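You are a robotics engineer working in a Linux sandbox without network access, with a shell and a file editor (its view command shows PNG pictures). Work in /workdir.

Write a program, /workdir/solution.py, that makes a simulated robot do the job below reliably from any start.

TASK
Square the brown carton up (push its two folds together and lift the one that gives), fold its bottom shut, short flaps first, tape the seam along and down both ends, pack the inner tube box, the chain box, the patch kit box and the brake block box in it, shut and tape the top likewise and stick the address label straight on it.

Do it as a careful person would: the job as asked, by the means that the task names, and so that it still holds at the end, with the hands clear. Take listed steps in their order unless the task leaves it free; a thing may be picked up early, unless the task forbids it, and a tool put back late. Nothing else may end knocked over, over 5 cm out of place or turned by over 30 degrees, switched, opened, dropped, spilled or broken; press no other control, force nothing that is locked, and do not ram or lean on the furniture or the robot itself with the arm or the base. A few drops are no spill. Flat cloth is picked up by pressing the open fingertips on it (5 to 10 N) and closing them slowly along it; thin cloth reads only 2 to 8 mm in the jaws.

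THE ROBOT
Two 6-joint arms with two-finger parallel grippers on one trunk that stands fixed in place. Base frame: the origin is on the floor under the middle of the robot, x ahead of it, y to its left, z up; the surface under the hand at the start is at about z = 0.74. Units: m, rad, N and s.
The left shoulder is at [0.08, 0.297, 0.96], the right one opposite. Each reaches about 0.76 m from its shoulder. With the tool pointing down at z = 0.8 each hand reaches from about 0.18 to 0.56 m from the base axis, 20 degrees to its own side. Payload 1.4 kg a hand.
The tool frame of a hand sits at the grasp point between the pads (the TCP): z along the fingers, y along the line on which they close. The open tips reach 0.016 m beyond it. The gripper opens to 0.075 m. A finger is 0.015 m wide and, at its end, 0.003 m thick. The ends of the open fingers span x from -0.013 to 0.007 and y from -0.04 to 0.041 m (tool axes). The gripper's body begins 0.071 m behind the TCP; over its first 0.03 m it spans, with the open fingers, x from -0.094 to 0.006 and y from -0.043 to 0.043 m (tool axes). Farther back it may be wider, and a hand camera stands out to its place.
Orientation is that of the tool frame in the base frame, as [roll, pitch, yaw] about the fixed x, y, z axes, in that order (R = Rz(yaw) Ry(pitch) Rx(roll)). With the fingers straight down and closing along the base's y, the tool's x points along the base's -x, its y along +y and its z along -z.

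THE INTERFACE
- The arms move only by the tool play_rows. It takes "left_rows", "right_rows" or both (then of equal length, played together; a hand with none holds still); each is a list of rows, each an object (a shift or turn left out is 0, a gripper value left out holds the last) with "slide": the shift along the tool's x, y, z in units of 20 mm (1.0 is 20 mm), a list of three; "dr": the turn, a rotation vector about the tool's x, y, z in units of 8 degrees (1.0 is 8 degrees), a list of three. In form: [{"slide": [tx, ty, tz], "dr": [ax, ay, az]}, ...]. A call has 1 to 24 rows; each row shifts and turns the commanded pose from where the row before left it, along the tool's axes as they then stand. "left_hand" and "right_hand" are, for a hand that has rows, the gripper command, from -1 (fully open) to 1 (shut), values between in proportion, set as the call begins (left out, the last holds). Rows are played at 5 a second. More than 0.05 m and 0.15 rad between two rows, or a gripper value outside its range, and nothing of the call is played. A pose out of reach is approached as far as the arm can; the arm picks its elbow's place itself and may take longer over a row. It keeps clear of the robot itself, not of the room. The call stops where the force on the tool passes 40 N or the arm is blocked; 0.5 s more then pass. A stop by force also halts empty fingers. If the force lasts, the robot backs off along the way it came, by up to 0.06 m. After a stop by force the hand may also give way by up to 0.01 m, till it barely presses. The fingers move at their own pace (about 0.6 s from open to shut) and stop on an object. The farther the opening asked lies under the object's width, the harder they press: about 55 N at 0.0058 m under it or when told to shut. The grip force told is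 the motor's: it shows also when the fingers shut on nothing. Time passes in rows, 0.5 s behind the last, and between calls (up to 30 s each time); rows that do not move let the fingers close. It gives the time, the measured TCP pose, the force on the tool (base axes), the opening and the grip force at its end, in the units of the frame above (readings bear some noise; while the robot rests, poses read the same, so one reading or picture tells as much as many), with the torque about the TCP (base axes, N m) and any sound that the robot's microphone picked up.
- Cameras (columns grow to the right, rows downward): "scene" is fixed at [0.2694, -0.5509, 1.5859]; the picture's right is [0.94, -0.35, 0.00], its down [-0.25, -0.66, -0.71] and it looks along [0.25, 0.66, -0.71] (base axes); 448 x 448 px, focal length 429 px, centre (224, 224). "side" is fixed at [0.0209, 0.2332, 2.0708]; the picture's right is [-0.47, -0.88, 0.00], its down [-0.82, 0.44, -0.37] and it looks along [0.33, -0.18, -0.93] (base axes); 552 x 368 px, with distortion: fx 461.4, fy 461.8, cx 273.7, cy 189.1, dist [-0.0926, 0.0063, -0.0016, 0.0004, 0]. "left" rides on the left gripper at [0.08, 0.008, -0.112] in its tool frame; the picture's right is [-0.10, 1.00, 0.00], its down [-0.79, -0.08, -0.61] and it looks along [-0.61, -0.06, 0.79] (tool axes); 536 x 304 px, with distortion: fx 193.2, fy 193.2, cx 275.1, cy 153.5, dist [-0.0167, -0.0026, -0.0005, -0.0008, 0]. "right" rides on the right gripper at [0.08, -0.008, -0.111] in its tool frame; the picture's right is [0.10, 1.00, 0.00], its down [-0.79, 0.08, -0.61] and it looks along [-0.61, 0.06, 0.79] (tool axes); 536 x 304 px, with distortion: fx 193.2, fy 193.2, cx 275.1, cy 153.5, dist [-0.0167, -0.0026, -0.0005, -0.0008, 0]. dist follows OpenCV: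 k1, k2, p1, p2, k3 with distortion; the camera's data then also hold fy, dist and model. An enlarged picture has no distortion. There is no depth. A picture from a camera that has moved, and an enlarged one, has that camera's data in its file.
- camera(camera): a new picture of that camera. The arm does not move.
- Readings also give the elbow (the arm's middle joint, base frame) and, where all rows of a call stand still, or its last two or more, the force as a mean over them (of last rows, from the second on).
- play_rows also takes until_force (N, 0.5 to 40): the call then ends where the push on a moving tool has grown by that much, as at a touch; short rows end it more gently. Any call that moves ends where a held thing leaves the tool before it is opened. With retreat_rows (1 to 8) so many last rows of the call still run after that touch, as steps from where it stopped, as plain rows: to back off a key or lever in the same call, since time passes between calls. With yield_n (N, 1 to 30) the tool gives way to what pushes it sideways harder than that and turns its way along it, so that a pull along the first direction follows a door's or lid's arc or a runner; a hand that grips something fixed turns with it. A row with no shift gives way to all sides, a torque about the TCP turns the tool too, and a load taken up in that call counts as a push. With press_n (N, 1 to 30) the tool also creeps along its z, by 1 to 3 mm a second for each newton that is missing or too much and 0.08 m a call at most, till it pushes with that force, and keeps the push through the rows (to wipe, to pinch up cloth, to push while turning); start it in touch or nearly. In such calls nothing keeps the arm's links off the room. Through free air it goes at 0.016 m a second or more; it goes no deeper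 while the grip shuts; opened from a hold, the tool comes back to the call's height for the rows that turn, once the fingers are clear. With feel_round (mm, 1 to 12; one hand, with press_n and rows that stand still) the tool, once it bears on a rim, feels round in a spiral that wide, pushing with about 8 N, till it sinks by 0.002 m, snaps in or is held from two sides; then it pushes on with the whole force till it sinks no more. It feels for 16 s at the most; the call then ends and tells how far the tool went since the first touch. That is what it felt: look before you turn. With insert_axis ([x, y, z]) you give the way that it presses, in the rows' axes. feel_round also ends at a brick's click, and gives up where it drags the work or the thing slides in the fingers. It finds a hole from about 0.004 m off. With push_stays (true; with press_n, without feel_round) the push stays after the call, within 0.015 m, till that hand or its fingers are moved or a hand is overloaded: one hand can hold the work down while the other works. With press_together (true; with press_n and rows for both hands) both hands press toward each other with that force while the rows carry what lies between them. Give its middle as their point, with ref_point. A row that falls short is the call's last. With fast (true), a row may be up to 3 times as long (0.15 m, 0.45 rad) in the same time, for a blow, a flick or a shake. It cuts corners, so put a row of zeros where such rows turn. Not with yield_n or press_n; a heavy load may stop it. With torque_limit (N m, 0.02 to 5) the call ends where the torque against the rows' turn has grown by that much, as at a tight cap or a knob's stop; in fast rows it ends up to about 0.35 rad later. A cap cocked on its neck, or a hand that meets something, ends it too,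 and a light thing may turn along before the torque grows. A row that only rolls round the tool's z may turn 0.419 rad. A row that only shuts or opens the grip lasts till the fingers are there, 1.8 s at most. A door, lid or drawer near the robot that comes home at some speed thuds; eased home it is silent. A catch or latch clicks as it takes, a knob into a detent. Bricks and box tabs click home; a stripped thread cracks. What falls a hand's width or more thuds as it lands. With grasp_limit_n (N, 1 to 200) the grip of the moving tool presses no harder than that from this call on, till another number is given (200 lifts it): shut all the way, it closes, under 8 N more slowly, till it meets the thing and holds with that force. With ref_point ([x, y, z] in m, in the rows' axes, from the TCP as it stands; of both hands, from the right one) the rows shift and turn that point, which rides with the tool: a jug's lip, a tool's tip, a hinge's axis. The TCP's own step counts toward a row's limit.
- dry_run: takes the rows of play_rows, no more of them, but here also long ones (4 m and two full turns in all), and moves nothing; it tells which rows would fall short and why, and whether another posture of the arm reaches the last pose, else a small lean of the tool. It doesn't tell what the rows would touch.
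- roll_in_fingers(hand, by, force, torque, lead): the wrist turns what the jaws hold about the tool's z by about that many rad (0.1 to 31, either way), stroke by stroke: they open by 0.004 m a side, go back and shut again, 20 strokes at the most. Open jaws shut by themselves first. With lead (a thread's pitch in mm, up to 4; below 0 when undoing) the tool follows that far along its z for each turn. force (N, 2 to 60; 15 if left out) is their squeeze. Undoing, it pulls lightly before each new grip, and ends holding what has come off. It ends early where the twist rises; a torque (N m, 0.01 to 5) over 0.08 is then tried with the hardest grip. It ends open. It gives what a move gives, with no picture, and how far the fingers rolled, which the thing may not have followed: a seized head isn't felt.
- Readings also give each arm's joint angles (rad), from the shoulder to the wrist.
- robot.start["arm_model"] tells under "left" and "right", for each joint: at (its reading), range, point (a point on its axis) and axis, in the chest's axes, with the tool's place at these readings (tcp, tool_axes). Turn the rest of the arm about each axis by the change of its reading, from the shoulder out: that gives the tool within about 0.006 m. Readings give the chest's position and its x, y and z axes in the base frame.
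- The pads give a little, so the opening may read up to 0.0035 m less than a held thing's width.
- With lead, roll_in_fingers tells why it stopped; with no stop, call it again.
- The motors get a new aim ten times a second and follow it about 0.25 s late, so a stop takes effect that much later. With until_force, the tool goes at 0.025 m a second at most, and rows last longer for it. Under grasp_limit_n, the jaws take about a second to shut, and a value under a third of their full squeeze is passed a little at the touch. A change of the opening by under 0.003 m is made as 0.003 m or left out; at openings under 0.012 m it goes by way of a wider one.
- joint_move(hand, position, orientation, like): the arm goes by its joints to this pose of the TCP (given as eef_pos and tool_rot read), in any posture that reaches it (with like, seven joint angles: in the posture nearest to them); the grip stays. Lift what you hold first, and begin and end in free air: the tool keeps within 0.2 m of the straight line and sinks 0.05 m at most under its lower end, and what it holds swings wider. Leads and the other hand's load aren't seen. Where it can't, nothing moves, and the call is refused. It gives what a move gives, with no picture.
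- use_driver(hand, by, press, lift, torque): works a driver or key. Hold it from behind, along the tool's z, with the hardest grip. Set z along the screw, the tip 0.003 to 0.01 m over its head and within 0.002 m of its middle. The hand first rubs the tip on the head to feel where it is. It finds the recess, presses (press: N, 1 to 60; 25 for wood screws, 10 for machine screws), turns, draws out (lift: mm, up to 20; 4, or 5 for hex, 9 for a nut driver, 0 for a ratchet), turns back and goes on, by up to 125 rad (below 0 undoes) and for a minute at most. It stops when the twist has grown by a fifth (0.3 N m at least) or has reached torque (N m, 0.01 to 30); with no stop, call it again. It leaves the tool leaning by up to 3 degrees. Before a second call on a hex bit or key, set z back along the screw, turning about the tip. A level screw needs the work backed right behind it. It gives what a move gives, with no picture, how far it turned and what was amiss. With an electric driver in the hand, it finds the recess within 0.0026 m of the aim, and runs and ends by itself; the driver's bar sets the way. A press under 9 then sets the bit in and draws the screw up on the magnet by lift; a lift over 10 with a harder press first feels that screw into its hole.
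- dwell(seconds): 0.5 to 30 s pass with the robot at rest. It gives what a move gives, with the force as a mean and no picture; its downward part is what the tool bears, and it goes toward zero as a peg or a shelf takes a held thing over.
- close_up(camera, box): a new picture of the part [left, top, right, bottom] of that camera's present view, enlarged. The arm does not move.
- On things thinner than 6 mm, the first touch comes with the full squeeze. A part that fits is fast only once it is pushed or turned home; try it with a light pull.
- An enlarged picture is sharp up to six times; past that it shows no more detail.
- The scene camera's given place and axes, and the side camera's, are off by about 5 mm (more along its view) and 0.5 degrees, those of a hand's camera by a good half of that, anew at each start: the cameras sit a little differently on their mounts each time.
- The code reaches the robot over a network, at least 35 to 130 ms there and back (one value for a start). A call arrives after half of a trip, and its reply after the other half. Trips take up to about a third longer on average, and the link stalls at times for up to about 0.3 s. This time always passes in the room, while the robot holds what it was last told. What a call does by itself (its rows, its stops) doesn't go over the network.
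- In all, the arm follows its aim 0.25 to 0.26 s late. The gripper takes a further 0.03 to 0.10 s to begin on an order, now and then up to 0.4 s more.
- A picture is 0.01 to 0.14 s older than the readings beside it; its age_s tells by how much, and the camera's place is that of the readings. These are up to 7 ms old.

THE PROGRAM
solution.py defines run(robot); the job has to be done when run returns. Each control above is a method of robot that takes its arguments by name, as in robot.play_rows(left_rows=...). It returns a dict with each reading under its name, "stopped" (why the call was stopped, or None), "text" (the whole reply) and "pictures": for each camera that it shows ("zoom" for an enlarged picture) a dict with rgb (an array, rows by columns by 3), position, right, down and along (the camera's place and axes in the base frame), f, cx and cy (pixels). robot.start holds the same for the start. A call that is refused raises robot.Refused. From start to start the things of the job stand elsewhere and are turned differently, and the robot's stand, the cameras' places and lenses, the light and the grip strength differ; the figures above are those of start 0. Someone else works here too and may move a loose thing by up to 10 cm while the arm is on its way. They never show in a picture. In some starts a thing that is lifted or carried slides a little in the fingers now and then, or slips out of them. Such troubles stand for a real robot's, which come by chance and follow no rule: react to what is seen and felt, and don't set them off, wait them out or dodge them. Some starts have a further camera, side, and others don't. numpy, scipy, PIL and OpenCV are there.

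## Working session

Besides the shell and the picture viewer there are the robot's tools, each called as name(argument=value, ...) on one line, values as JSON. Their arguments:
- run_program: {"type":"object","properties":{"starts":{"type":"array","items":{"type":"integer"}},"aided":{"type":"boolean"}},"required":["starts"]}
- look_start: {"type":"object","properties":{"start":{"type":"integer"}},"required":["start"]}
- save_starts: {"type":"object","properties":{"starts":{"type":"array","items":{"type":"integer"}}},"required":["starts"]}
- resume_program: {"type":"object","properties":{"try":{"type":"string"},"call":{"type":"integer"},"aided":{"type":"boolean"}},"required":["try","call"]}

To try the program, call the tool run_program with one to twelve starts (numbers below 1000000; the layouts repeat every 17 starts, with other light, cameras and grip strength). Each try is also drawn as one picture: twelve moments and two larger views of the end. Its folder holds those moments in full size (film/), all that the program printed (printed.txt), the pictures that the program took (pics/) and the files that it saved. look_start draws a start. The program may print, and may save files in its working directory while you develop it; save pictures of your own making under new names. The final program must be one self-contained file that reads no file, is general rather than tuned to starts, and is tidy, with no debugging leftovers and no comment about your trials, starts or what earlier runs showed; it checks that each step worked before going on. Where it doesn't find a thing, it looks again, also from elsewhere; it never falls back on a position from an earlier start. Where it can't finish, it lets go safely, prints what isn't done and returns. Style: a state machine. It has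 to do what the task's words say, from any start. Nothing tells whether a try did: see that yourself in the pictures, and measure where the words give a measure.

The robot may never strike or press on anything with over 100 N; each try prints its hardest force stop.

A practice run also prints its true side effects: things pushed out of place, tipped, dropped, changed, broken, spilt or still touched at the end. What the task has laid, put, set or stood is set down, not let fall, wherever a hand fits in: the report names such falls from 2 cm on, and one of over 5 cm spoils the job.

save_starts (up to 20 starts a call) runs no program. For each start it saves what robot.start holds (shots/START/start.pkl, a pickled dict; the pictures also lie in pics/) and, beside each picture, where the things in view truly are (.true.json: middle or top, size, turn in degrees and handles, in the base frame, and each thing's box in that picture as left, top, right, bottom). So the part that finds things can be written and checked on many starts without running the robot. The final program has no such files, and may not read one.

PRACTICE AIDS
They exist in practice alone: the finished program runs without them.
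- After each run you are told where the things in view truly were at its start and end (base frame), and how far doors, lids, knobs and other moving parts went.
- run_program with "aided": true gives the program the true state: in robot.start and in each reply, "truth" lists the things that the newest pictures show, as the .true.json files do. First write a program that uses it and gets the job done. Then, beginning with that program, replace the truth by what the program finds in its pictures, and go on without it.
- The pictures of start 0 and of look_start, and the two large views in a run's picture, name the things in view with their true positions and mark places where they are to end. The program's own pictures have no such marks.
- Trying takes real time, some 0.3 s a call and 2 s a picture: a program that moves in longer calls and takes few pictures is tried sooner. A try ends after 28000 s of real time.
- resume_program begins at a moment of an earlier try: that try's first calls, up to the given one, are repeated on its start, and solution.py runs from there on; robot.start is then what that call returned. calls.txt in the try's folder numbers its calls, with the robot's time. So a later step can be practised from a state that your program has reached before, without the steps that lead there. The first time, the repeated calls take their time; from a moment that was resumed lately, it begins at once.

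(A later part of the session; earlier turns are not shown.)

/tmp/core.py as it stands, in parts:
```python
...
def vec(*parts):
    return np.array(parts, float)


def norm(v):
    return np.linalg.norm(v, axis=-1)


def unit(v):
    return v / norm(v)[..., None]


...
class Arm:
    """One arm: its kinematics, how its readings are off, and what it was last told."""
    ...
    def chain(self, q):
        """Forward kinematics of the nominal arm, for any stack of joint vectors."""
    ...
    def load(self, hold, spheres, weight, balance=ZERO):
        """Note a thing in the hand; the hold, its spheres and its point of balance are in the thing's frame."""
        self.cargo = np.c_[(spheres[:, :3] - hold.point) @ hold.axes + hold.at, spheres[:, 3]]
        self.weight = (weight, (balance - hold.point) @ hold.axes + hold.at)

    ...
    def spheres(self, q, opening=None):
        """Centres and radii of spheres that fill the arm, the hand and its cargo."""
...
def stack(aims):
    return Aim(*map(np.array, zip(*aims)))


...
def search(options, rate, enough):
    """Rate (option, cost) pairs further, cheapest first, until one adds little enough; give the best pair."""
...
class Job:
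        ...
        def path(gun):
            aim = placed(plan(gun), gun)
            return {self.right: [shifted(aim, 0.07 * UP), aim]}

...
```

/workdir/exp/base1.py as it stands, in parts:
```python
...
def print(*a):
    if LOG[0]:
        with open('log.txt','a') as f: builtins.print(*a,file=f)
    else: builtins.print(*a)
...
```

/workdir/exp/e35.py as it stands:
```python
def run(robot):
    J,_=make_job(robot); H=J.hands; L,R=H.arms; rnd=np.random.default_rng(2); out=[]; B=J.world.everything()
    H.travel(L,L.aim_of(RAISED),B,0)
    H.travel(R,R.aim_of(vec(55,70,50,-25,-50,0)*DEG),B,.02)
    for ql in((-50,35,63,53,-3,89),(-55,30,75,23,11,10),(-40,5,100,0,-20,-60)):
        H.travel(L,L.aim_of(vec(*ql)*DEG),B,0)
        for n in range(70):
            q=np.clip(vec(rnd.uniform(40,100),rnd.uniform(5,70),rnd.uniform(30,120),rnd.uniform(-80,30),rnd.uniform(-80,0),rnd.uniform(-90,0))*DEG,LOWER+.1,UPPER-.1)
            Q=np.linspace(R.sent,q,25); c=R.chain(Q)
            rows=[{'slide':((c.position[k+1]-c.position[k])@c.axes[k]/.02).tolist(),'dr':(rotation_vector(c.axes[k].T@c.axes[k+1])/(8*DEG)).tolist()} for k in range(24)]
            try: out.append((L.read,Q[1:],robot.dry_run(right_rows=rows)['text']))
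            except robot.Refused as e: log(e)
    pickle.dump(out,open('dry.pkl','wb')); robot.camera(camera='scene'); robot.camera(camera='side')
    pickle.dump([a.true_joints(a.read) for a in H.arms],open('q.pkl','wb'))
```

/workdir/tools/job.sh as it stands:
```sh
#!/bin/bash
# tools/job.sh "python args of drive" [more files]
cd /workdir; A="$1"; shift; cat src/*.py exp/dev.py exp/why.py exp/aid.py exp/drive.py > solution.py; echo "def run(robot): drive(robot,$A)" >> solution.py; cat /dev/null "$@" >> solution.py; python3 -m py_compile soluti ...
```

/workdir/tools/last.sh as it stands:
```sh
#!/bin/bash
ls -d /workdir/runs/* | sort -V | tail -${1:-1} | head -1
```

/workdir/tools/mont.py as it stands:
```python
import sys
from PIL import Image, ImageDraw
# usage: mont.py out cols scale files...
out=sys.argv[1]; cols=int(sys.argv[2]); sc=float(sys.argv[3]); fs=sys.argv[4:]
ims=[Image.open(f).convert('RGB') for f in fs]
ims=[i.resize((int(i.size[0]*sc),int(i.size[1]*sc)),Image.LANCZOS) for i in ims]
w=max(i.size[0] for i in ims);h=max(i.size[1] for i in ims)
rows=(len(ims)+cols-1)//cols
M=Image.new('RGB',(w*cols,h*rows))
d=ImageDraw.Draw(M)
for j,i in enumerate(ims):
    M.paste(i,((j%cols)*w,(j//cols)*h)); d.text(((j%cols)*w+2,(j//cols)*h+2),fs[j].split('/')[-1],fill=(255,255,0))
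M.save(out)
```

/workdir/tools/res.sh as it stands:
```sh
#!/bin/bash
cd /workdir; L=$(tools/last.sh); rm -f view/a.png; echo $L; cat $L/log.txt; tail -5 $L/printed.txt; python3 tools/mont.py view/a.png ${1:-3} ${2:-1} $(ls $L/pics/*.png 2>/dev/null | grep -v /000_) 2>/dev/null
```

```bash
cd /workdir; tools/res.sh 2 1; cat > /tmp/dry.py <<'EOF'
import sys,re,pickle; sys.path.insert(0,'/tmp')
from core import *
L,R=Arm('left'),Arm('right'); D=sum((pickle.load(open('/workdir/runs/%s_start14/dry.pkl'%r,'rb')) for r in('075','077')),[])
QL,QR,Y=[],[],[]
for ql,Q,t in D:
    m=re.search(r'row (\d+): ([^;)]*)(?:; short by ([\d.]+) m and ([\d.]+))?',t); i=int(m.group(1))-1 if m else 24
    for k in range(max(0,i-5),i): QL.append(ql); QR.append(Q[k]); Y.append(1)
    if m and 'other arm' in m.group(2) and i>0 and norm(R.chain(Q[i]).position-R.chain(Q[i-1]).position)<.04: QL.append(ql); QR.append(Q[i]); Y.append(-1)
QL,QR,Y=map(np.array,(QL,QR,Y)); print(len(Y),(Y<0).sum())
def sph(arm,q,p,op):
    c,r=arm.spheres(q,op); c,r=c[:,:36],r[:36].copy(); ch=arm.chain(q); _,sh,el,cu,wr,_=np.moveaxis(ch.joint_points,-2,0); mo=ch.joint_axes[:,4]; ac=ch.joint_axes[:,1]
    up=np.cross(unit(cu-el),ac); r[:22]+=p[12]; r[22:]+=p[13]
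    P=[wr+.03*mo,wr+p[0]*mo,(wr+cu)/2+p[1]*mo,cu]+[cu+(el-cu)*k+up*k*p[2] for k in(.2,.4,.6,.8,.95)]+[el]+[el+(sh-el)*k for k in(.2,.4,.6,.8)]
    return np.concatenate([c,np.stack(P,1)],1),np.r_[r,p[3],p[4],p[5],p[6],[p[7]]*4,p[8],p[9],[p[10]]*4]
def gap(p):
    a,ra=sph(R,QR,p,.02); b,rb=sph(L,QL,p,0)
    return (np.sqrt(np.maximum((a*a).sum(-1)[:,:,None]+(b*b).sum(-1)[:,None]-2*a@b.transpose(0,2,1),0))-ra[:,None]-rb).min((1,2))
p0=vec(.062,.03,.06,.032,.032,.036,.042,.035,.035,.05,.04,0,0,0)
r=least_squares(lambda p:np.r_[np.maximum(.002-Y*gap(p),0)*np.where(Y<0,2,1),.1*(p-p0)],p0,loss='soft_l1',f_scale=.005); p=r.x; print(p.round(3)); g=gap(p)
print('failing: gap pct',np.percentile(g[Y<0],[50,90,97,100]).round(3),'ok:',np.percentile(g[Y>0],[0,1,5,20]).round(3))
EOF
python3 /tmp/dry.py
```

```text
/workdir/runs/077_start14
#0 survey [ 0.4   -0.12   0.747] yaw 90/-0 z [ 1. -0.  0.] th 2  off 1
   #6 None ['left hand out of reach, approached as far as the arm can: row 8 (row 8: the arm would meet the other arm; short by 0.011 m and 0.07 rad)']
    self.move({arm: path[:-1] + [goal]}, step=0.04, grip=None if opening is None else {arm: opening})
    ~~~~~~~~~^^^^^^^^^^^^^^^^^^^^^^^^^^^^^^^^^^^^^^^^^^^^^^^^^^^^^^^^^^^^^^^^^^^^^^^^^^^^^^^^^^^^^^^^
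  File "solution.py", line 953, in move
    raise Trouble(f'a move was cut short: {fault}')
<run_path>.Trouble: a move was cut short: out of reachTraceback (most recent call last):
  File "/tmp/dry.py", line 3, in <module>
    L,R=Arm('left'),Arm('right'); D=sum((pickle.load(open('/workdir/runs/%s_start14/dry.pkl'%r,'rb')) for r in('075','077')),[])
                                    ~~~^^^^^^^^^^^^^^^^^^^^^^^^^^^^^^^^^^^^^^^^^^^^^^^^^^^^^^^^^^^^^^^^^^^^^^^^^^^^^^^^^^^^^^^^^
  File "/tmp/dry.py", line 3, in <genexpr>
    L,R=Arm('left'),Arm('right'); D=sum((pickle.load(open('/workdir/runs/%s_start14/dry.pkl'%r,'rb')) for r in('075','077')),[])
                                                     ~~~~^^^^^^^^^^^^^^^^^^^^^^^^^^^^^^^^^^^^^^^^^^^
FileNotFoundError: [Errno 2] No such file or directory: '/workdir/runs/077_start14/dry.pkl'
```

```bash
cd /workdir; sed -i 's/(-40,5,100,0,-20,-60))/(-45,25,65,30,0,-60))/' exp/e35.py; sed -i 's/^        H.travel(L,L.aim_of(vec(\*ql)\*DEG),B,0)/        pickle.dump(out,open("dry.pkl","wb")); H.travel(L,L.aim_of(vec(*ql)*DEG),B,0)/' exp/e35.py; tools/job.sh None exp/e35.py; sed -i "s/'077'/'078'/" /tmp/dry.py
```

```text
(no output)
```

run_program(starts=[14], aided=true)

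```text
start 14: the program ran to its end; ended at 50 s after 218 calls; force stops 0; side effects: none; picture: runs/078_start14/film.png
truly, at the start (base frame, m): brown carton middle [0.4, -0.04, 0.742], turned -90.0 degrees; inner tube box middle [0.32, 0.155, 0.761], turned 2.0 degrees; brown carton inside top [0.355, -0.04, 0.823], turned -90.0 degrees; chain box middle [0.298, 0.248, 0.755], turned 59.0 degrees; patch kit box middle [0.45, 0.15, 0.752], turned -93.0 degrees; brake block box middle [0.423, 0.265, 0.755], turned -76.0 degrees; address label middle [0.575, 0.19, 0.815], turned -90.0 degrees; brown carton left bottom flap middle [0.313, -0.01, 0.748], turned to 0.0 degrees (shut 90.0, open 0.0); brown carton front bottom flap middle [0.309, -0.04, 0.742], turned to 0.0 degrees (shut 90.0, open 0.0); brown carton back bottom flap middle [0.309, -0.2, 0.751], turned to 0.0 degrees (shut 90.0, open 0.0); brown carton left wall middle [0.4, -0.01, 0.748], turned to 2.0 degrees (shut 90.0, open 0.0); brown carton right bottom flap middle [0.312, -0.23, 0.745], turned to -0.0 degrees (shut 90.0, open 0.0); brown carton back wall middle [0.4, -0.2, 0.751], turned to 178.0 degrees (shut 90.0, open 0.0); brown carton right wall middle [0.4, -0.23, 0.745], turned to 2.0 degrees (shut 90.0, open 0.0); brown carton left top flap middle [0.487, -0.01, 0.748], turned to 0.0 degrees (shut 90.0, open 0.0); brown carton front top flap middle [0.491, -0.04, 0.742], turned to 0.0 degrees (shut 90.0, open 0.0)
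truly, at the end (base frame, m): brown carton middle [0.4, -0.04, 0.742], turned -90.0 degrees; inner tube box middle [0.32, 0.155, 0.761], turned 2.0 degrees; brown carton inside top [0.355, -0.04, 0.823], turned -90.0 degrees; chain box middle [0.298, 0.248, 0.755], turned 59.0 degrees; patch kit box middle [0.45, 0.15, 0.752], turned -93.0 degrees; brake block box middle [0.423, 0.265, 0.755], turned -76.0 degrees; address label middle [0.575, 0.19, 0.815], turned -90.0 degrees; label feeder middle [0.601, 0.19, 0.777], turned -90.0 degrees; brown carton left top flap middle [0.487, -0.01, 0.748], turned to 0.0 degrees (shut 90.0, open 0.0); brown carton front top flap middle [0.491, -0.04, 0.742], turned to 0.0 degrees (shut 90.0, open 0.0); brown carton left wall middle [0.4, -0.01, 0.748], turned to 2.0 degrees (shut 90.0, open 0.0); brown carton left bottom flap middle [0.313, -0.01, 0.748], turned to 0.0 degrees (shut 90.0, open 0.0); brown carton back top flap middle [0.491, -0.2, 0.751], turned to 0.0 degrees (shut 90.0, open 0.0); brown carton back wall middle [0.4, -0.2, 0.751], turned to 178.0 degrees (shut 90.0, open 0.0); brown carton front bottom flap middle [0.309, -0.04, 0.742], turned to 0.0 degrees (shut 90.0, open 0.0); brown carton right top flap middle [0.487, -0.23, 0.745], turned to -0.0 degrees (shut 90.0, open 0.0)
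truly, parts that move: brown carton left bottom flap turns from 90 (shut) to 0 (open) degrees: 0 at the start, 0 to 0 on the way, 0 at the end; brown carton front bottom flap turns from 90 (shut) to 0 (open) degrees: 0 at the start, 0 to 0 on the way, 0 at the end; brown carton back bottom flap turns from 90 (shut) to 0 (open) degrees: 0 at the start, 0 to 0 on the way, 0 at the end; brown carton left wall turns from 90 (shut) to 0 (open) degrees: 2 at the start, 2 to 2 on the way, 2 at the end; brown carton right bottom flap turns from 90 (shut) to 0 (open) degrees: -0 at the start, -0 to -0 on the way, -0 at the end; brown carton back wall turns from 90 (shut) to 0 (open) degrees: 178 at the start, 178 to 178 on the way, 178 at the end; brown carton right wall turns from 90 (shut) to 0 (open) degrees: 2 at the start, 2 to 2 on the way, 2 at the end; brown carton left top flap turns from 90 (shut) to 0 (open) degrees: 0 at the start, 0 to 0 on the way, 0 at the end
```

```bash
cd /workdir; tools/res.sh 2 1; python3 /tmp/dry.py
```

```text
/workdir/runs/078_start14
#0 survey [ 0.4   -0.12   0.747] yaw 90/-0 z [ 1. -0.  0.] th 2  off 1
2038 254
[ 0.069  0.038  0.098  0.035  0.041  0.057  0.029  0.049  0.017  0.047
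  0.027  0.    -0.01  -0.009]
failing: gap pct [-0.004  0.008  0.027  0.036] ok: [-0.024 -0.011 -0.003  0.004]
```

View /workdir/view/a.png

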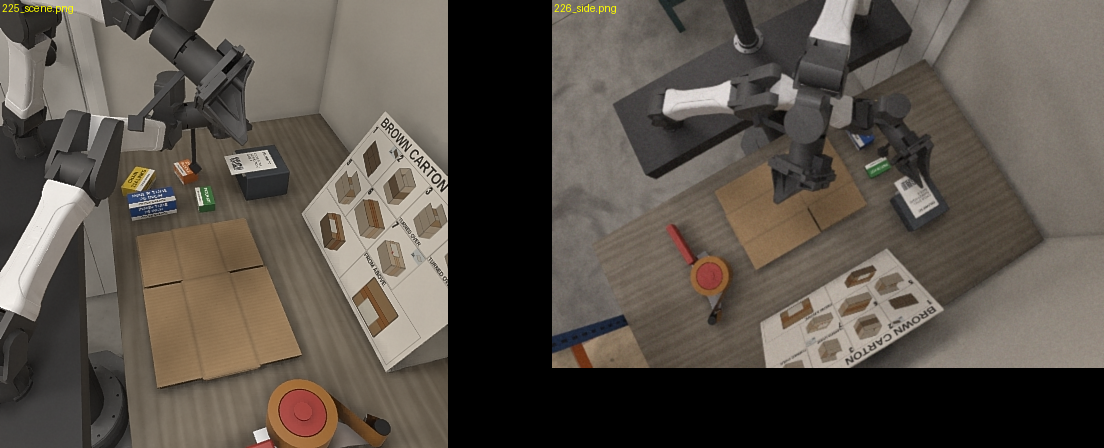

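```bash
cd /workdir; ls; wc -l src/* exp/dev.py exp/why.py exp/aid.py exp/drive.py tools/*; cat src/00_head.py src/10_arm.py
```

```text
__pycache__
exp
pics
runs
shots
solution.py
src
start0
tools
view
   77 src/00_head.py
  163 src/10_arm.py
  171 src/20_things.py
  173 src/30_plan.py
  280 src/35_holds.py
  139 src/40_motion.py
  372 src/60_steps.py
  116 exp/dev.py
   21 exp/why.py
   42 exp/aid.py
   28 exp/drive.py
    8 tools/ed.py
    3 tools/job.sh
    2 tools/last.sh
    2 tools/mk.sh
   33 tools/mock.py
   13 tools/mont.py
    2 tools/res.sh
 1645 total
"""Squares up, folds, tapes, packs and labels a carton with two soft-jointed arms.

The file has five layers: arm geometry, models of the things on the table, posture
planning and motion, vision, and the state machine that does the job.
"""
from collections import Counter, namedtuple
from copy import copy

import cv2
import numpy as np
from scipy.optimize import least_squares
from scipy.spatial.transform import Rotation

DEG = np.pi / 180
TABLE = 0.74
AHEAD, LEFT, UP = np.eye(3)
ZERO = np.zeros(3)
DOWN = np.diag([-1.0, 1.0, -1.0])


class Trouble(Exception):
    """A step did not work out; the state machine decides what to do next."""


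def vec(*parts):
    return np.array(parts, float)


def norm(v):
    return np.linalg.norm(v, axis=-1)


def unit(v):
    return v / norm(v)[..., None]


def dot(a, b):
    return np.sum(a * b, axis=-1)


def rotation(vector):
    vector = np.asarray(vector, float)
    return Rotation.from_rotvec(vector.reshape(-1, 3)).as_matrix().reshape(vector.shape + (3,))


def rotation_vector(matrix):
    return Rotation.from_matrix(matrix).as_rotvec()


def turn(axis, degrees):
    return rotation(np.asarray(degrees, float)[..., None] * DEG * axis)


def heading(degrees):
    return turn(UP, degrees) @ AHEAD


def bearing(v):
    return np.arctan2(v[1], v[0]) / DEG


def wrap(degrees, period=360):
    return (degrees + period / 2) % period - period / 2


def axes_from(z, x):
    """The right-handed frame with this z axis and an x axis as near to x as can be."""
    z = unit(z)
    x = unit(x - z * dot(z, x)[..., None])
    return np.stack(np.broadcast_arrays(x, np.cross(z, x), z), -1)


def grid(*ranges):
    """Every combination of the ranges, as one flat array for each."""
    return [part.ravel() for part in np.meshgrid(*ranges, indexing='ij')]


# ---------------------------------------------------------------- arm geometry

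LOWER = vec(-2.58, -1.536, 0.035, -1.536, -1.536, -2.059)
UPPER = vec(2.58, 2.059, 3.054, 1.536, 1.536, 2.059)
UPPER_ARM, FOREARM, ELBOW_SET, WRIST_LINK = 0.264, 0.2523, 0.2402, 0.0741
WRIST_TO_TCP = vec(0.044, 0, 0.1662)
STIFFNESS = vec(250, 200, 200, 10, 11, 10)           # of the servos, N m / rad
FRICTION = vec(1.2, 2.0, 2.0, 0.3, 0.2, 0.2)         # N m
SAG = vec(0, 0.0004, 0.0014, 0.006, 0.006, 0)        # give that the motors cannot read, rad / N m
LEAD = vec(0.1, 0.25, 0.2, 0.9, 0.7, 0.7) * DEG      # command ahead of a moving joint, for friction
OPEN = 0.075
TIP = vec(0, 0, 0.016)
TIP_CORNERS = np.array([[x, y, 0.016] for x in (0.006, -0.010) for y in (-0.003, 0.003)])

# Spheres (x, y, z, radius) that fill the hand, in tool axes; a finger's y counts from its pad.
FINGER_SPHERES = np.array([
    [0.002, 0.004, -0.004, 0.005], [-0.022, 0.003, -0.004, 0.005],
    [-0.002, 0.009, -0.024, 0.010], [-0.025, 0.008, -0.024, 0.009], [-0.043, 0.004, -0.024, 0.006],
    [-0.006, 0.013, -0.044, 0.014], [-0.035, 0.013, -0.044, 0.014], [-0.063, 0.005, -0.044, 0.007],
    [-0.010, 0.018, -0.060, 0.018], [-0.040, 0.018, -0.060, 0.018], [-0.080, 0.008, -0.062, 0.012]])
HAND_SPHERES = np.array(
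    [[x, y, -0.086, 0.019] for x in (-0.078, -0.044, -0.01) for y in (-0.026, 0.026)]
    + [[x, 0, -0.116, 0.009] for x in (-0.002, 0.014, 0.03, 0.046, 0.062)]
    + [[-0.044, 0, -0.12, 0.033], [-0.044, 0, -0.16, 0.033], [0.086, 0, -0.12, 0.019]])
LINK_RADII = vec(0.032, 0.032, 0.036, 0.042, 0.035, 0.035, 0.035, 0.05, 0.045)

Chain = namedtuple('Chain', 'position axes joint_axes joint_points')
Aim = namedtuple('Aim', 'point axes at force', defaults=(ZERO, ZERO))
Aim.__doc__ = 'The tool point `at` is to lie at `point`, and push there with `force`.'


class Arm:
    """One arm: its kinematics, how its readings are off, and what it was last told."""

    def __init__(self, name):
        self.name = name
        self.side = 1 if name == 'left' else -1
        self.base = vec(0.06, 0.3 * self.side, 0.96)
        self.offset = np.zeros(6)       # true joint angles less their readings
        self.shift = np.zeros(3)        # true place of the arm less its nominal one
        self.mount = np.zeros(6)        # shift and turn of the hand camera on its mount
        self.opening = OPEN
        self.cargo = np.zeros((0, 4))   # spheres of what the hand carries, in tool axes
        self.weight = (0.0, ZERO)       # its weight and centre
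        self.read = self.sent = self.wanted = self.aim = None
        self.lead = np.zeros(6)
        self.trim = np.zeros(6)

    def chain(self, q):
        """Forward kinematics of the nominal arm, for any stack of joint vectors."""
        q = np.moveaxis(q, -1, 0)[..., None]
        out = np.cos(q[0]) * AHEAD + np.sin(q[0]) * LEFT
        across = np.cross(UP, out)

        def ray(angle):
            return out * np.sin(angle) + UP * np.cos(angle)

        shoulder = self.base + 0.02 * out
        elbow = shoulder + UPPER_ARM * ray(q[1])
        cuff = elbow + FOREARM * ray(q[1] + q[2] - ELBOW_SET)
        link = ray(q[1] + q[2] + q[3])
        wrist = cuff + WRIST_LINK * link
        under = np.cross(across, link)
        z = link * np.cos(q[4]) + across * np.sin(q[4])
        x = under * np.cos(q[5]) + np.cross(z, under) * np.sin(q[5])
        axes = np.stack([x, np.cross(z, x), z], -1)
        return Chain(wrist + axes @ WRIST_TO_TCP, axes,
                     np.stack([UP + 0 * out, across, across, across, -under, z], -2),
                     np.stack([self.base + 0 * out, shoulder, elbow, cuff, wrist, wrist], -2))

    def joints(self, position, axes):
        """Inverse kinematics of the nominal arm; out of reach, the elbow comes out straight."""
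        reach = position - axes @ WRIST_TO_TCP - self.base
        out = unit(reach * vec(1, 1, 0))
        across = np.cross(UP, out)
        x, z = axes[..., 0], axes[..., 2]
        pitch = (np.arctan2(dot(z, out), z[..., 2]) + 0.5) % (2 * np.pi) - 0.5
        link = out * np.sin(pitch)[..., None] + UP * np.cos(pitch)[..., None]
        under = np.cross(across, link)
        cuff = reach - WRIST_LINK * link
        far, high = dot(cuff, out) - 0.02, cuff[..., 2]
        bend = np.arccos(np.clip(
            (far ** 2 + high ** 2 - UPPER_ARM ** 2 - FOREARM ** 2) / (2 * UPPER_ARM * FOREARM), -1, 1))
        shoulder = np.arctan2(far, high) - np.arctan2(FOREARM * np.sin(bend), UPPER_ARM + FOREARM * np.cos(bend))
        return np.stack([np.arctan2(out[..., 1], out[..., 0]), shoulder, bend + ELBOW_SET,
                         pitch - shoulder - bend - ELBOW_SET, np.arcsin(np.clip(dot(z, across), -1, 1)),
                         np.arctan2(dot(np.cross(under, x), z), dot(under, x))], -1)

    def weight_torque(self, q):
        """The torque of the arm's own weight on each joint."""
        chain = self.chain(q)
        _, shoulder, elbow, cuff, wrist, _ = np.moveaxis(chain.joint_points, -2, 0)
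        z = chain.axes[..., 2]
        centres = np.stack([shoulder, (shoulder + elbow) / 2, (elbow + cuff) / 2,
                            wrist + 0.05 * chain.joint_axes[..., 4, :], wrist + 0.03 * z, wrist + 0.09 * z], -2)
        beyond = np.triu(np.ones((6, 6))) * vec(0, 1.47, 0.98, 0.47, 0.35, 0.6) * 9.81
        moment = beyond @ centres - beyond.sum(1)[:, None] * chain.joint_points
        return dot(chain.joint_axes, np.cross(UP, moment))

    def true_joints(self, reading):
        return reading + self.offset + SAG * self.weight_torque(reading)

    def reading_for(self, q):
        return q - self.offset - SAG * self.weight_torque(q)

    def solve(self, aim):
        return self.joints(aim.point - dot(aim.axes, aim.at[..., None, :]) - self.shift, aim.axes)

    def aim_of(self, q, at=ZERO):
        chain = self.chain(q)
        return Aim(chain.position + self.shift + chain.axes @ at, chain.axes, at)

    def measured(self, at=ZERO):
        """Where a tool point truly is now."""
        return self.aim_of(self.true_joints(self.read), at)

    def levers(self, q, at):
        """Rows: how a tool point moves with each joint; also the torque of a push there."""
        chain = self.chain(q)
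        point = chain.position + dot(chain.axes, at[..., None, :])
        return np.cross(chain.joint_axes, point[..., None, :] - chain.joint_points)

    def load_torque(self, q):
        return self.levers(q, self.weight[1]) @ (self.weight[0] * UP)

    def command_for(self, aim):
        """The joint command under which the servos hold this aim, its push and the load."""
        q = self.solve(aim)
        torque = dot(self.levers(q, aim.at), aim.force[..., None, :]) + self.load_torque(q)
        return self.reading_for(q) + torque * (1 / STIFFNESS + SAG)

    def push(self, at=TIP):
        """The force with which a tool point pushes, from how far the joints trail their command."""
        q = self.true_joints(self.read)
        torque = STIFFNESS * (self.sent - self.read) - self.load_torque(q)
        return np.linalg.lstsq(self.levers(q, at) / FRICTION[:, None], torque / FRICTION, rcond=None)[0]

    def load(self, hold, spheres, weight, balance=ZERO):
        """Note a thing in the hand; the hold, its spheres and its point of balance are in the thing's frame."""
        self.cargo = np.c_[(spheres[:, :3] - hold.point) @ hold.axes + hold.at, spheres[:, 3]]
        self.weight = (weight, (balance - hold.point) @ hold.axes + hold.at)

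    def unload(self):
        self.cargo, self.weight = np.zeros((0, 4)), (0.0, ZERO)

    def spheres(self, q, opening=None):
        """Centres and radii of spheres that fill the arm, the hand and its cargo."""
        gap = vec(0, (self.opening if opening is None else opening) / 2, 0, 0)
        hand = np.vstack([FINGER_SPHERES + gap, (FINGER_SPHERES + gap) * vec(1, -1, 1, 1), HAND_SPHERES, self.cargo])
        chain = self.chain(q)
        _, shoulder, elbow, cuff, wrist, _ = np.moveaxis(chain.joint_points, -2, 0)
        motor = chain.joint_axes[..., 4, :]
        links = [wrist + 0.035 * motor, wrist + 0.062 * motor, (wrist + cuff) / 2 + 0.03 * motor]
        links += [cuff + (elbow - cuff) * part for part in (0, 0.25, 0.5, 0.75, 1)] + [(shoulder + elbow) / 2]
        centres = chain.position[..., None, :] + hand[:, :3] @ np.swapaxes(chain.axes, -1, -2)
        return np.concatenate([centres, np.stack(links, -2)], -2) + self.shift, np.r_[hand[:, 3], LINK_RADII]


def joint_slack(command):
    """How far a joint command stays from the nearest stop or from a straight elbow."""
    return np.minimum(np.minimum(command - LOWER, UPPER - command).min(-1), command[..., 2] - ELBOW_SET - 0.2)
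```

```bash
cd /workdir; cat src/20_things.py src/30_plan.py
```

```text
# ---------------------------------------------------------------- the things on the table

Block = namedtuple('Block', 'centre axes half margin', defaults=(0.0,))

BOARD = 0.0035                  # thickness of the card
LENGTH, WIDTH = 0.22, 0.16      # of the carton, inside
FLAP = 0.0795
SHORT_SIDES, LONG_SIDES = (0, 2), (1, 3)
TOP, BOTTOM = 1, -1


class Carton:
    """Four walls hinged into a tube, with a flap at both ends of each.

    Its x axis runs along the long walls and its z axis from bottom to top. The sides are
    numbered round z from the short wall at +x. The corner angle is 0 when flat, 90 when square.
    """

    def __init__(self, centre, axes, corner, flaps=None):
        self.centre, self.axes, self.corner = centre, axes, corner
        self.flaps = dict(flaps or {(side, end): 0.0 for side in range(4) for end in (TOP, BOTTOM)})

    def changed(self, centre=None, axes=None, corner=None, flaps=()):
        return Carton(self.centre if centre is None else centre, self.axes if axes is None else axes,
                      self.corner if corner is None else corner, {**self.flaps, **dict(flaps)})

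    def wall(self, side):
        """A wall as a block whose x axis points outward and whose z axis points to the top."""
        slant = heading(180 - self.corner)
        if side in SHORT_SIDES:
            middle, out, half = LENGTH / 2 * AHEAD, np.cross(slant, UP), vec(BOARD / 2, WIDTH / 2, 0.047)
        else:
            middle, out, half = WIDTH / 2 * slant, LEFT, vec(BOARD / 2, LENGTH / 2, 0.0507)
        sign = 1 if side < 2 else -1
        return Block(self.centre + sign * self.axes @ (middle + BOARD / 2 * out),
                     self.axes @ axes_from(UP, sign * out), half)

    def hinge(self, side, end):
        wall = self.wall(side)
        return wall.centre + end * wall.half[2] * wall.axes[:, 2]

    def flap(self, side, end, angle=None):
        """A flap as a block whose x axis points out of its outer face and whose z axis to its free edge."""
        wall = self.wall(side)
        axes = axes_from(end * wall.axes[:, 2], wall.axes[:, 0])
        axes = axes @ turn(LEFT, -(self.flaps[side, end] if angle is None else angle))
        return Block(self.hinge(side, end) + (FLAP / 2 + 0.001) * axes[:, 2], axes,
                     vec(BOARD / 2, wall.half[1] - 0.002, FLAP / 2))

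    def blocks(self):
        return [self.wall(side) for side in range(4)] + [self.flap(*key) for key in self.flaps]

    def corners(self):
        return np.vstack([corners_of(block) for block in self.blocks()])

    def resting(self, gap=0.0):
        """The same carton with its lowest point this far over the table."""
        return self.changed(self.centre + (TABLE + gap - self.corners()[:, 2].min()) * UP)

    def at(self, place, course):
        """The same carton slid to a place on the table and turned so that it runs along this bearing."""
        return self.changed(vec(*place[:2], self.centre[2]), turn(UP, course - self.course()) @ self.axes)

    def toward(self, goal, part):
        return self.at(self.centre + (goal.centre - self.centre) * part,
                       self.course() + wrap(goal.course() - self.course()) * part)

    def bent(self, sides, angle):
        """The same carton with these of its upper flaps at another angle."""
        return self.changed(flaps={(side, self.upper_end()): angle for side in sides})

    def course(self):
        return bearing(self.along()) % 360

    def left_side(self):
        """The short side that is nearer to the left arm."""
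        return 0 if self.axes[:, 0] @ heading(110) > 0 else 2

    def along(self):
        """The direction of the long walls, toward the left arm."""
        return unit(self.axes[:, 0] * vec(1, 1, 0)) * (1 - self.left_side())

    def upper_end(self):
        """TOP or BOTTOM, or 0 while the carton lies on a wall."""
        return int(round(self.axes[2, 2]))

    def lid(self):
        """The outer face of the upper end once that is shut, with x along the seam."""
        return Block(self.centre + (0.0507 + BOARD / 2) * UP, axes_from(UP, self.along()),
                     vec(LENGTH / 2 + BOARD, WIDTH / 2 + BOARD, 0))

    def floor(self):
        """The inside of the shut bottom of the upright carton, with x along the seam."""
        return Block(vec(*self.centre[:2], TABLE + 2 * BOARD), self.lid().axes, vec(LENGTH / 2, WIDTH / 2, 0))


def corners_of(block):
    return block.centre + (np.stack(grid(*[(-1, 1)] * 3), -1) * block.half) @ block.axes.T


def moved(thing, old, new):
    """A block that has gone along with something as that went from its old pose to its new one."""
    change = new.axes @ old.axes.T
    return thing._replace(centre=new.centre + change @ (thing.centre - old.centre), axes=change @ thing.axes)


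def apart(a, b):
    """About how far the edges of a thing lie apart in two of its poses."""
    return norm(a.centre - b.centre) + 0.1 * norm(rotation_vector(a.axes.T @ b.axes))


# The tape gun's frame: x from the handle toward the roller, z along the roller.
GUN_HALF = vec(0.1535, 0.0625, 0.029)
GUN_WEIGHT = 2.2
ROLL, ROLL_RADIUS = vec(0.037, 0.01, 0), 0.053
ROLLER, ROLLER_RADIUS = vec(0.1415, -0.0495, 0), 0.012
HANDLE, HANDLE_HALF = vec(-0.0885, -0.017, 0), vec(0.0645, 0.011, 0.021)
GUN_SPHERES = np.array([[*(ROLL + 0.028 * heading(angle)), 0.027] for angle in range(0, 360, 60)]
                       + [[-0.135, -0.017, 0, 0.02], [-0.1, -0.017, 0, 0.02], [0.11, -0.03, 0, 0.024]])

BOX_SIZES = {'inner tube box': vec(0.11, 0.052, 0.042), 'chain box': vec(0.088, 0.054, 0.03),
             'patch kit box': vec(0.068, 0.04, 0.024), 'brake block box': vec(0.06, 0.042, 0.03)}

# The label's frame: x along its long side, from the end that stands out of the feeder.
LABEL_HALF, LABEL_HEIGHT = vec(0.057, 0.038, 0), TABLE + 0.075
FEEDER, FEEDER_HALF = vec(0.026, 0, -0.039), vec(0.059, 0.06, 0.036)

LEVEL = np.eye(3)
ORIGIN = Block(ZERO, LEVEL, ZERO)
TABLE_TOP = Block(vec(0.7, 0, TABLE - 0.1), LEVEL, vec(0.7, 1, 0.1), 0.003)
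TRUNK = [Block(vec(0.02, 0, 0.825), LEVEL, vec(0.137, 0.45, 0.027), 0.015),
         Block(vec(-0.05, 0, 1.2), LEVEL, vec(0.027, 0.027, 0.5), 0.02)]


def gun_blocks(gun):
    parts = [Block(ROLL, turn(UP, angle), vec(0.05, 0.029, 0.029), 0.003) for angle in (0, 60, 120)]
    parts += [Block(vec(0.11, -0.028, 0), turn(UP, -30), vec(0.052, 0.018, 0.029), 0.003),
              Block(HANDLE, LEVEL, HANDLE_HALF, 0.002)]
    return [moved(part, ORIGIN, gun) for part in parts]


class World:
    """Where the things on the table were last seen."""

    def __init__(self):
        self.carton = self.gun = self.label = self.feeder = self.table = self.sign = None
        self.boxes = {}
        self.walls = []

    def fixtures(self):
        return TRUNK + self.walls + [block for block in (self.sign, self.feeder) if block]

    def clutter(self):
        """All obstacles but the table and the carton."""
        return (self.fixtures() + [box._replace(margin=0.004) for box in self.boxes.values()]
                + (gun_blocks(self.gun) if self.gun else []))

    def around(self):
        return [TABLE_TOP] + self.clutter()

    def everything(self):
        return self.around() + (self.carton.blocks() if self.carton else [])

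    def has_room_for(self, carton, gap=0.012):
        """Whether the carton would stand firmly on the table and clear of everything else."""
        lattice = np.stack(grid((0,), np.linspace(-1, 1, 9), np.linspace(-1, 1, 4)), -1)
        points = np.vstack([block.centre + (lattice * block.half) @ block.axes.T for block in carton.blocks()])
        return (points[:, 0].min() > self.table.centre[0] - self.table.half[0] - 0.02
                and clearance(points, np.zeros(len(points)), self.clutter()) > gap)


# ---------------------------------------------------------------- posture planning

def clearance(centres, radii, blocks, others=None):
    """The least gap, less each block's margin, from a stack of sphere sets to blocks and other spheres."""
    least = np.full(centres.shape[:-2], 1.0)
    flat = centres.reshape(-1, 3).astype(np.float32)
    for block in blocks:
        outside = np.abs((flat - np.float32(block.centre)) @ np.float32(block.axes)) - np.float32(block.half)
        x, y, z = outside.T
        gap = np.sqrt(np.maximum(x, 0) ** 2 + np.maximum(y, 0) ** 2 + np.maximum(z, 0) ** 2)
        gap += np.minimum(np.maximum(np.maximum(x, y), z), 0)
        least = np.minimum(least, (gap.reshape(centres.shape[:-1]) - radii).min(-1) - block.margin)
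    if others is not None:
        places, sizes = np.float32(others[0]), np.float32(others[1])
        square = dot(flat, flat)[:, None] - 2 * flat @ places.T + dot(places, places)
        gap = (np.sqrt(np.maximum(square, 0)) - sizes).min(-1)
        least = np.minimum(least, (gap.reshape(centres.shape[:-1]) - radii).min(-1))
    return least


def room_of(arm, q, command, blocks, others, opening=None):
    """An arm's clearance as it truly stands, and as the robot reckons it from its commands."""
    true, radii = arm.spheres(q, opening)
    told = arm.spheres(command, opening)[0] - arm.shift
    return np.minimum(clearance(true, radii, blocks, others and (others.true, others.radii + 0.01)),
                      clearance(told, radii, TRUNK, others and (others.told, others.radii + 0.015)))


def all_attitudes():
    """Tool frames spread over every direction from straight down to a little over level."""
    frames = []
    for lean in range(0, 106, 15):
        count = max(1, round(24 * np.sin(lean * DEG)))
        toward, roll = grid(np.arange(count) * 360 / count, np.arange(0, 360, 20))
        frames.append(turn(UP, toward) @ turn(LEFT, -lean) @ turn(UP, roll) @ DOWN)
    return np.concatenate(frames)


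ATTITUDES = all_attitudes()
STEEP = ATTITUDES[ATTITUDES[:, 2, 2] < -0.85]
UNFIT = 50.0    # a plan that costs this much breaks a joint stop or runs into something

Sweep = namedtuple('Sweep', 'true told radii')
Stage = namedtuple('Stage', 'aims blocks cost others', defaults=(0.0, None))
Stage.__doc__ = 'One waypoint: a stack of aims to choose from, the obstacles then, and a cost for each aim.'


def touch_aims(point, direction, attitudes=ATTITUDES, force=0.0):
    """Aims that put the leading corner of the shut fingertips on a point, pushing along a direction."""
    corner = TIP_CORNERS[np.argmax(direction @ attitudes @ TIP_CORNERS.T, -1)]
    return Aim(point, attitudes, corner, force * direction)


def placed(aims, frame):
    """Aims that are given in a thing's own frame, in the base frame."""
    return Aim(frame.centre + aims.point @ frame.axes.T, frame.axes @ aims.axes, aims.at, aims.force @ frame.axes.T)


def carried(aim, old, new):
    """An aim that has gone along with a thing from its old pose to its new one."""
    return placed(Aim((aim.point - old.centre) @ old.axes, old.axes.T @ aim.axes, aim.at, aim.force @ old.axes), new)


def pick(aims, index):
    count = max(len(aims.axes) if aims.axes.ndim == 3 else 1, len(np.atleast_2d(aims.point)))
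    return Aim(*(np.broadcast_to(part, (count,) + shape)[index]
                 for part, shape in zip(aims, ((3,), (3, 3), (3,), (3,)))))


def stack(aims):
    return Aim(*map(np.array, zip(*aims)))


def sweep_of(arm, q, command, opening=None):
    (true, radii), (told, _) = arm.spheres(q, opening), arm.spheres(command, opening)
    return Sweep(true.reshape(-1, 3), told.reshape(-1, 3) - arm.shift, np.resize(radii, true.size // 3))


def swept(arm, aims, opening=None):
    """The spheres of an arm at all these aims together."""
    return sweep_of(arm, arm.solve(stack(aims)), arm.command_for(stack(aims)), opening)


def posture_costs(arm, stage, opening=None):
    """The joints for each aim of a stage, and a cost that grows near stops and obstacles."""
    q, command = np.atleast_2d(arm.solve(stage.aims), arm.command_for(stage.aims))
    slack = joint_slack(command)
    cost = 15 * np.maximum(0.3 - slack, 0) ** 2 + UNFIT * (slack < 0.03) + stage.cost
    worth = np.argsort(cost)[:max(20, np.sum(cost < UNFIT))]
    gap = np.full(len(q), -0.05)
    gap[worth] = room_of(arm, q[worth], command[worth], stage.blocks, stage.others, opening)
    return q, cost + 4000 * np.maximum(0.015 - gap, 0) ** 2 + UNFIT * (gap < 0)


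def way_cost(arm, aims, blocks, opening=None, others=None):
    costs = posture_costs(arm, Stage(stack(aims), blocks, 0, others), opening)[1]
    return costs.max() + costs.mean()


def choose(arm, stages, opening=None, rigid=False):
    """The cheapest smooth run of aims, one from each stage (if rigid, the same one), and its cost."""
    solved = [posture_costs(arm, stage, opening) for stage in stages]
    if rigid:
        costs = np.array(np.broadcast_arrays(*(cost for _, cost in solved)))
        total = costs.max(0) + costs.mean(0)
        return [pick(stage.aims, total.argmin()) for stage in stages], total.min()
    kept = [np.argsort(cost)[:400] for _, cost in solved]
    total, came_from = solved[0][1][kept[0]], []
    for i in range(1, len(stages)):
        before, after = solved[i - 1][0][kept[i - 1]], solved[i][0][kept[i]]
        change = dot(before, before)[:, None] - 2 * before @ after.T + dot(after, after)
        options = total[:, None] + 3 * change + 6 * change ** 2
        came_from.append(options.argmin(0))
        total = options.min(0) + solved[i][1][kept[i]]
    route = [total.argmin()]
    for links in came_from[::-1]:
        route.insert(0, links[route[0]])
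    return [pick(stage.aims, keep[i]) for stage, keep, i in zip(stages, kept, route)], total.min()


def best_of(plans, what):
    """The cheapest of some (plan, cost) pairs, provided that it can be carried out."""
    plan, cost = min(plans, key=lambda pair: pair[1])
    if cost >= UNFIT:
        raise Trouble(f'no posture serves to {what}')
    return plan


def search(options, rate, enough):
    """Rate (option, cost) pairs further, cheapest first, until one adds little enough; give the best pair."""
    best = (None, np.inf)
    for option, cost in sorted(options, key=lambda pair: pair[1])[:30]:
        if best[1] <= cost + enough or best[0] and cost >= UNFIT:
            break
        plan, more = rate(option)
        best = min(best, (plan, cost + more), key=lambda pair: pair[1])
    return best


def find_route(arm, start, goal, blocks, others):
    """Joint vectors that lead through free air from one posture to another."""
    def room(q):
        return room_of(arm, q, q - arm.offset, blocks, others)

    def squeeze(a, b):
        """How far the straight way in joint space cuts into the room that it ought to keep."""
        a, b = np.broadcast_arrays(a, b)
        part = np.linspace(0, 1, 17)
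        gaps = room(a[..., None, :] + (b - a)[..., None, :] * part[:, None])
        span = norm(b - a)[..., None]
        needed = np.minimum(0.012, np.minimum(gaps[..., :1] + 0.01 * span * part,
                                              gaps[..., -1:] + 0.01 * span * (1 - part)) - 0.002)
        return np.maximum(needed - gaps, 0).max(-1)

    if squeeze(start, goal) == 0:
        return [goal]
    scale = vec(2, 2, 2, 1, 1, 0.5)
    random = np.random.default_rng(0)
    for spread in (0.35, 0.7, 1.1):
        stops = start + (goal - start) * random.random((500, 1)) + random.normal(0, spread, (500, 6)) / scale
        stops = stops[joint_slack(arm.reading_for(stops)) > 0.1]
        stops = stops[(room(stops) > 0.025) & (stops[:, 1:4].sum(1) > 0.3)]
        stops = stops[np.argsort(norm((stops - start) * scale) + norm((stops - goal) * scale))[:120]]
        from_start, to_goal = squeeze(start, stops) == 0, squeeze(stops, goal) == 0
        if np.any(from_start & to_goal):
            return [stops[from_start & to_goal][0], goal]
        for first in stops[from_start][:12]:
            seconds = stops[to_goal][:25]
            for second in seconds[squeeze(first, seconds) == 0] if len(seconds) else ():
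                return [first, second, goal]
    raise Trouble(f'the {arm.name} arm has no free way')
```

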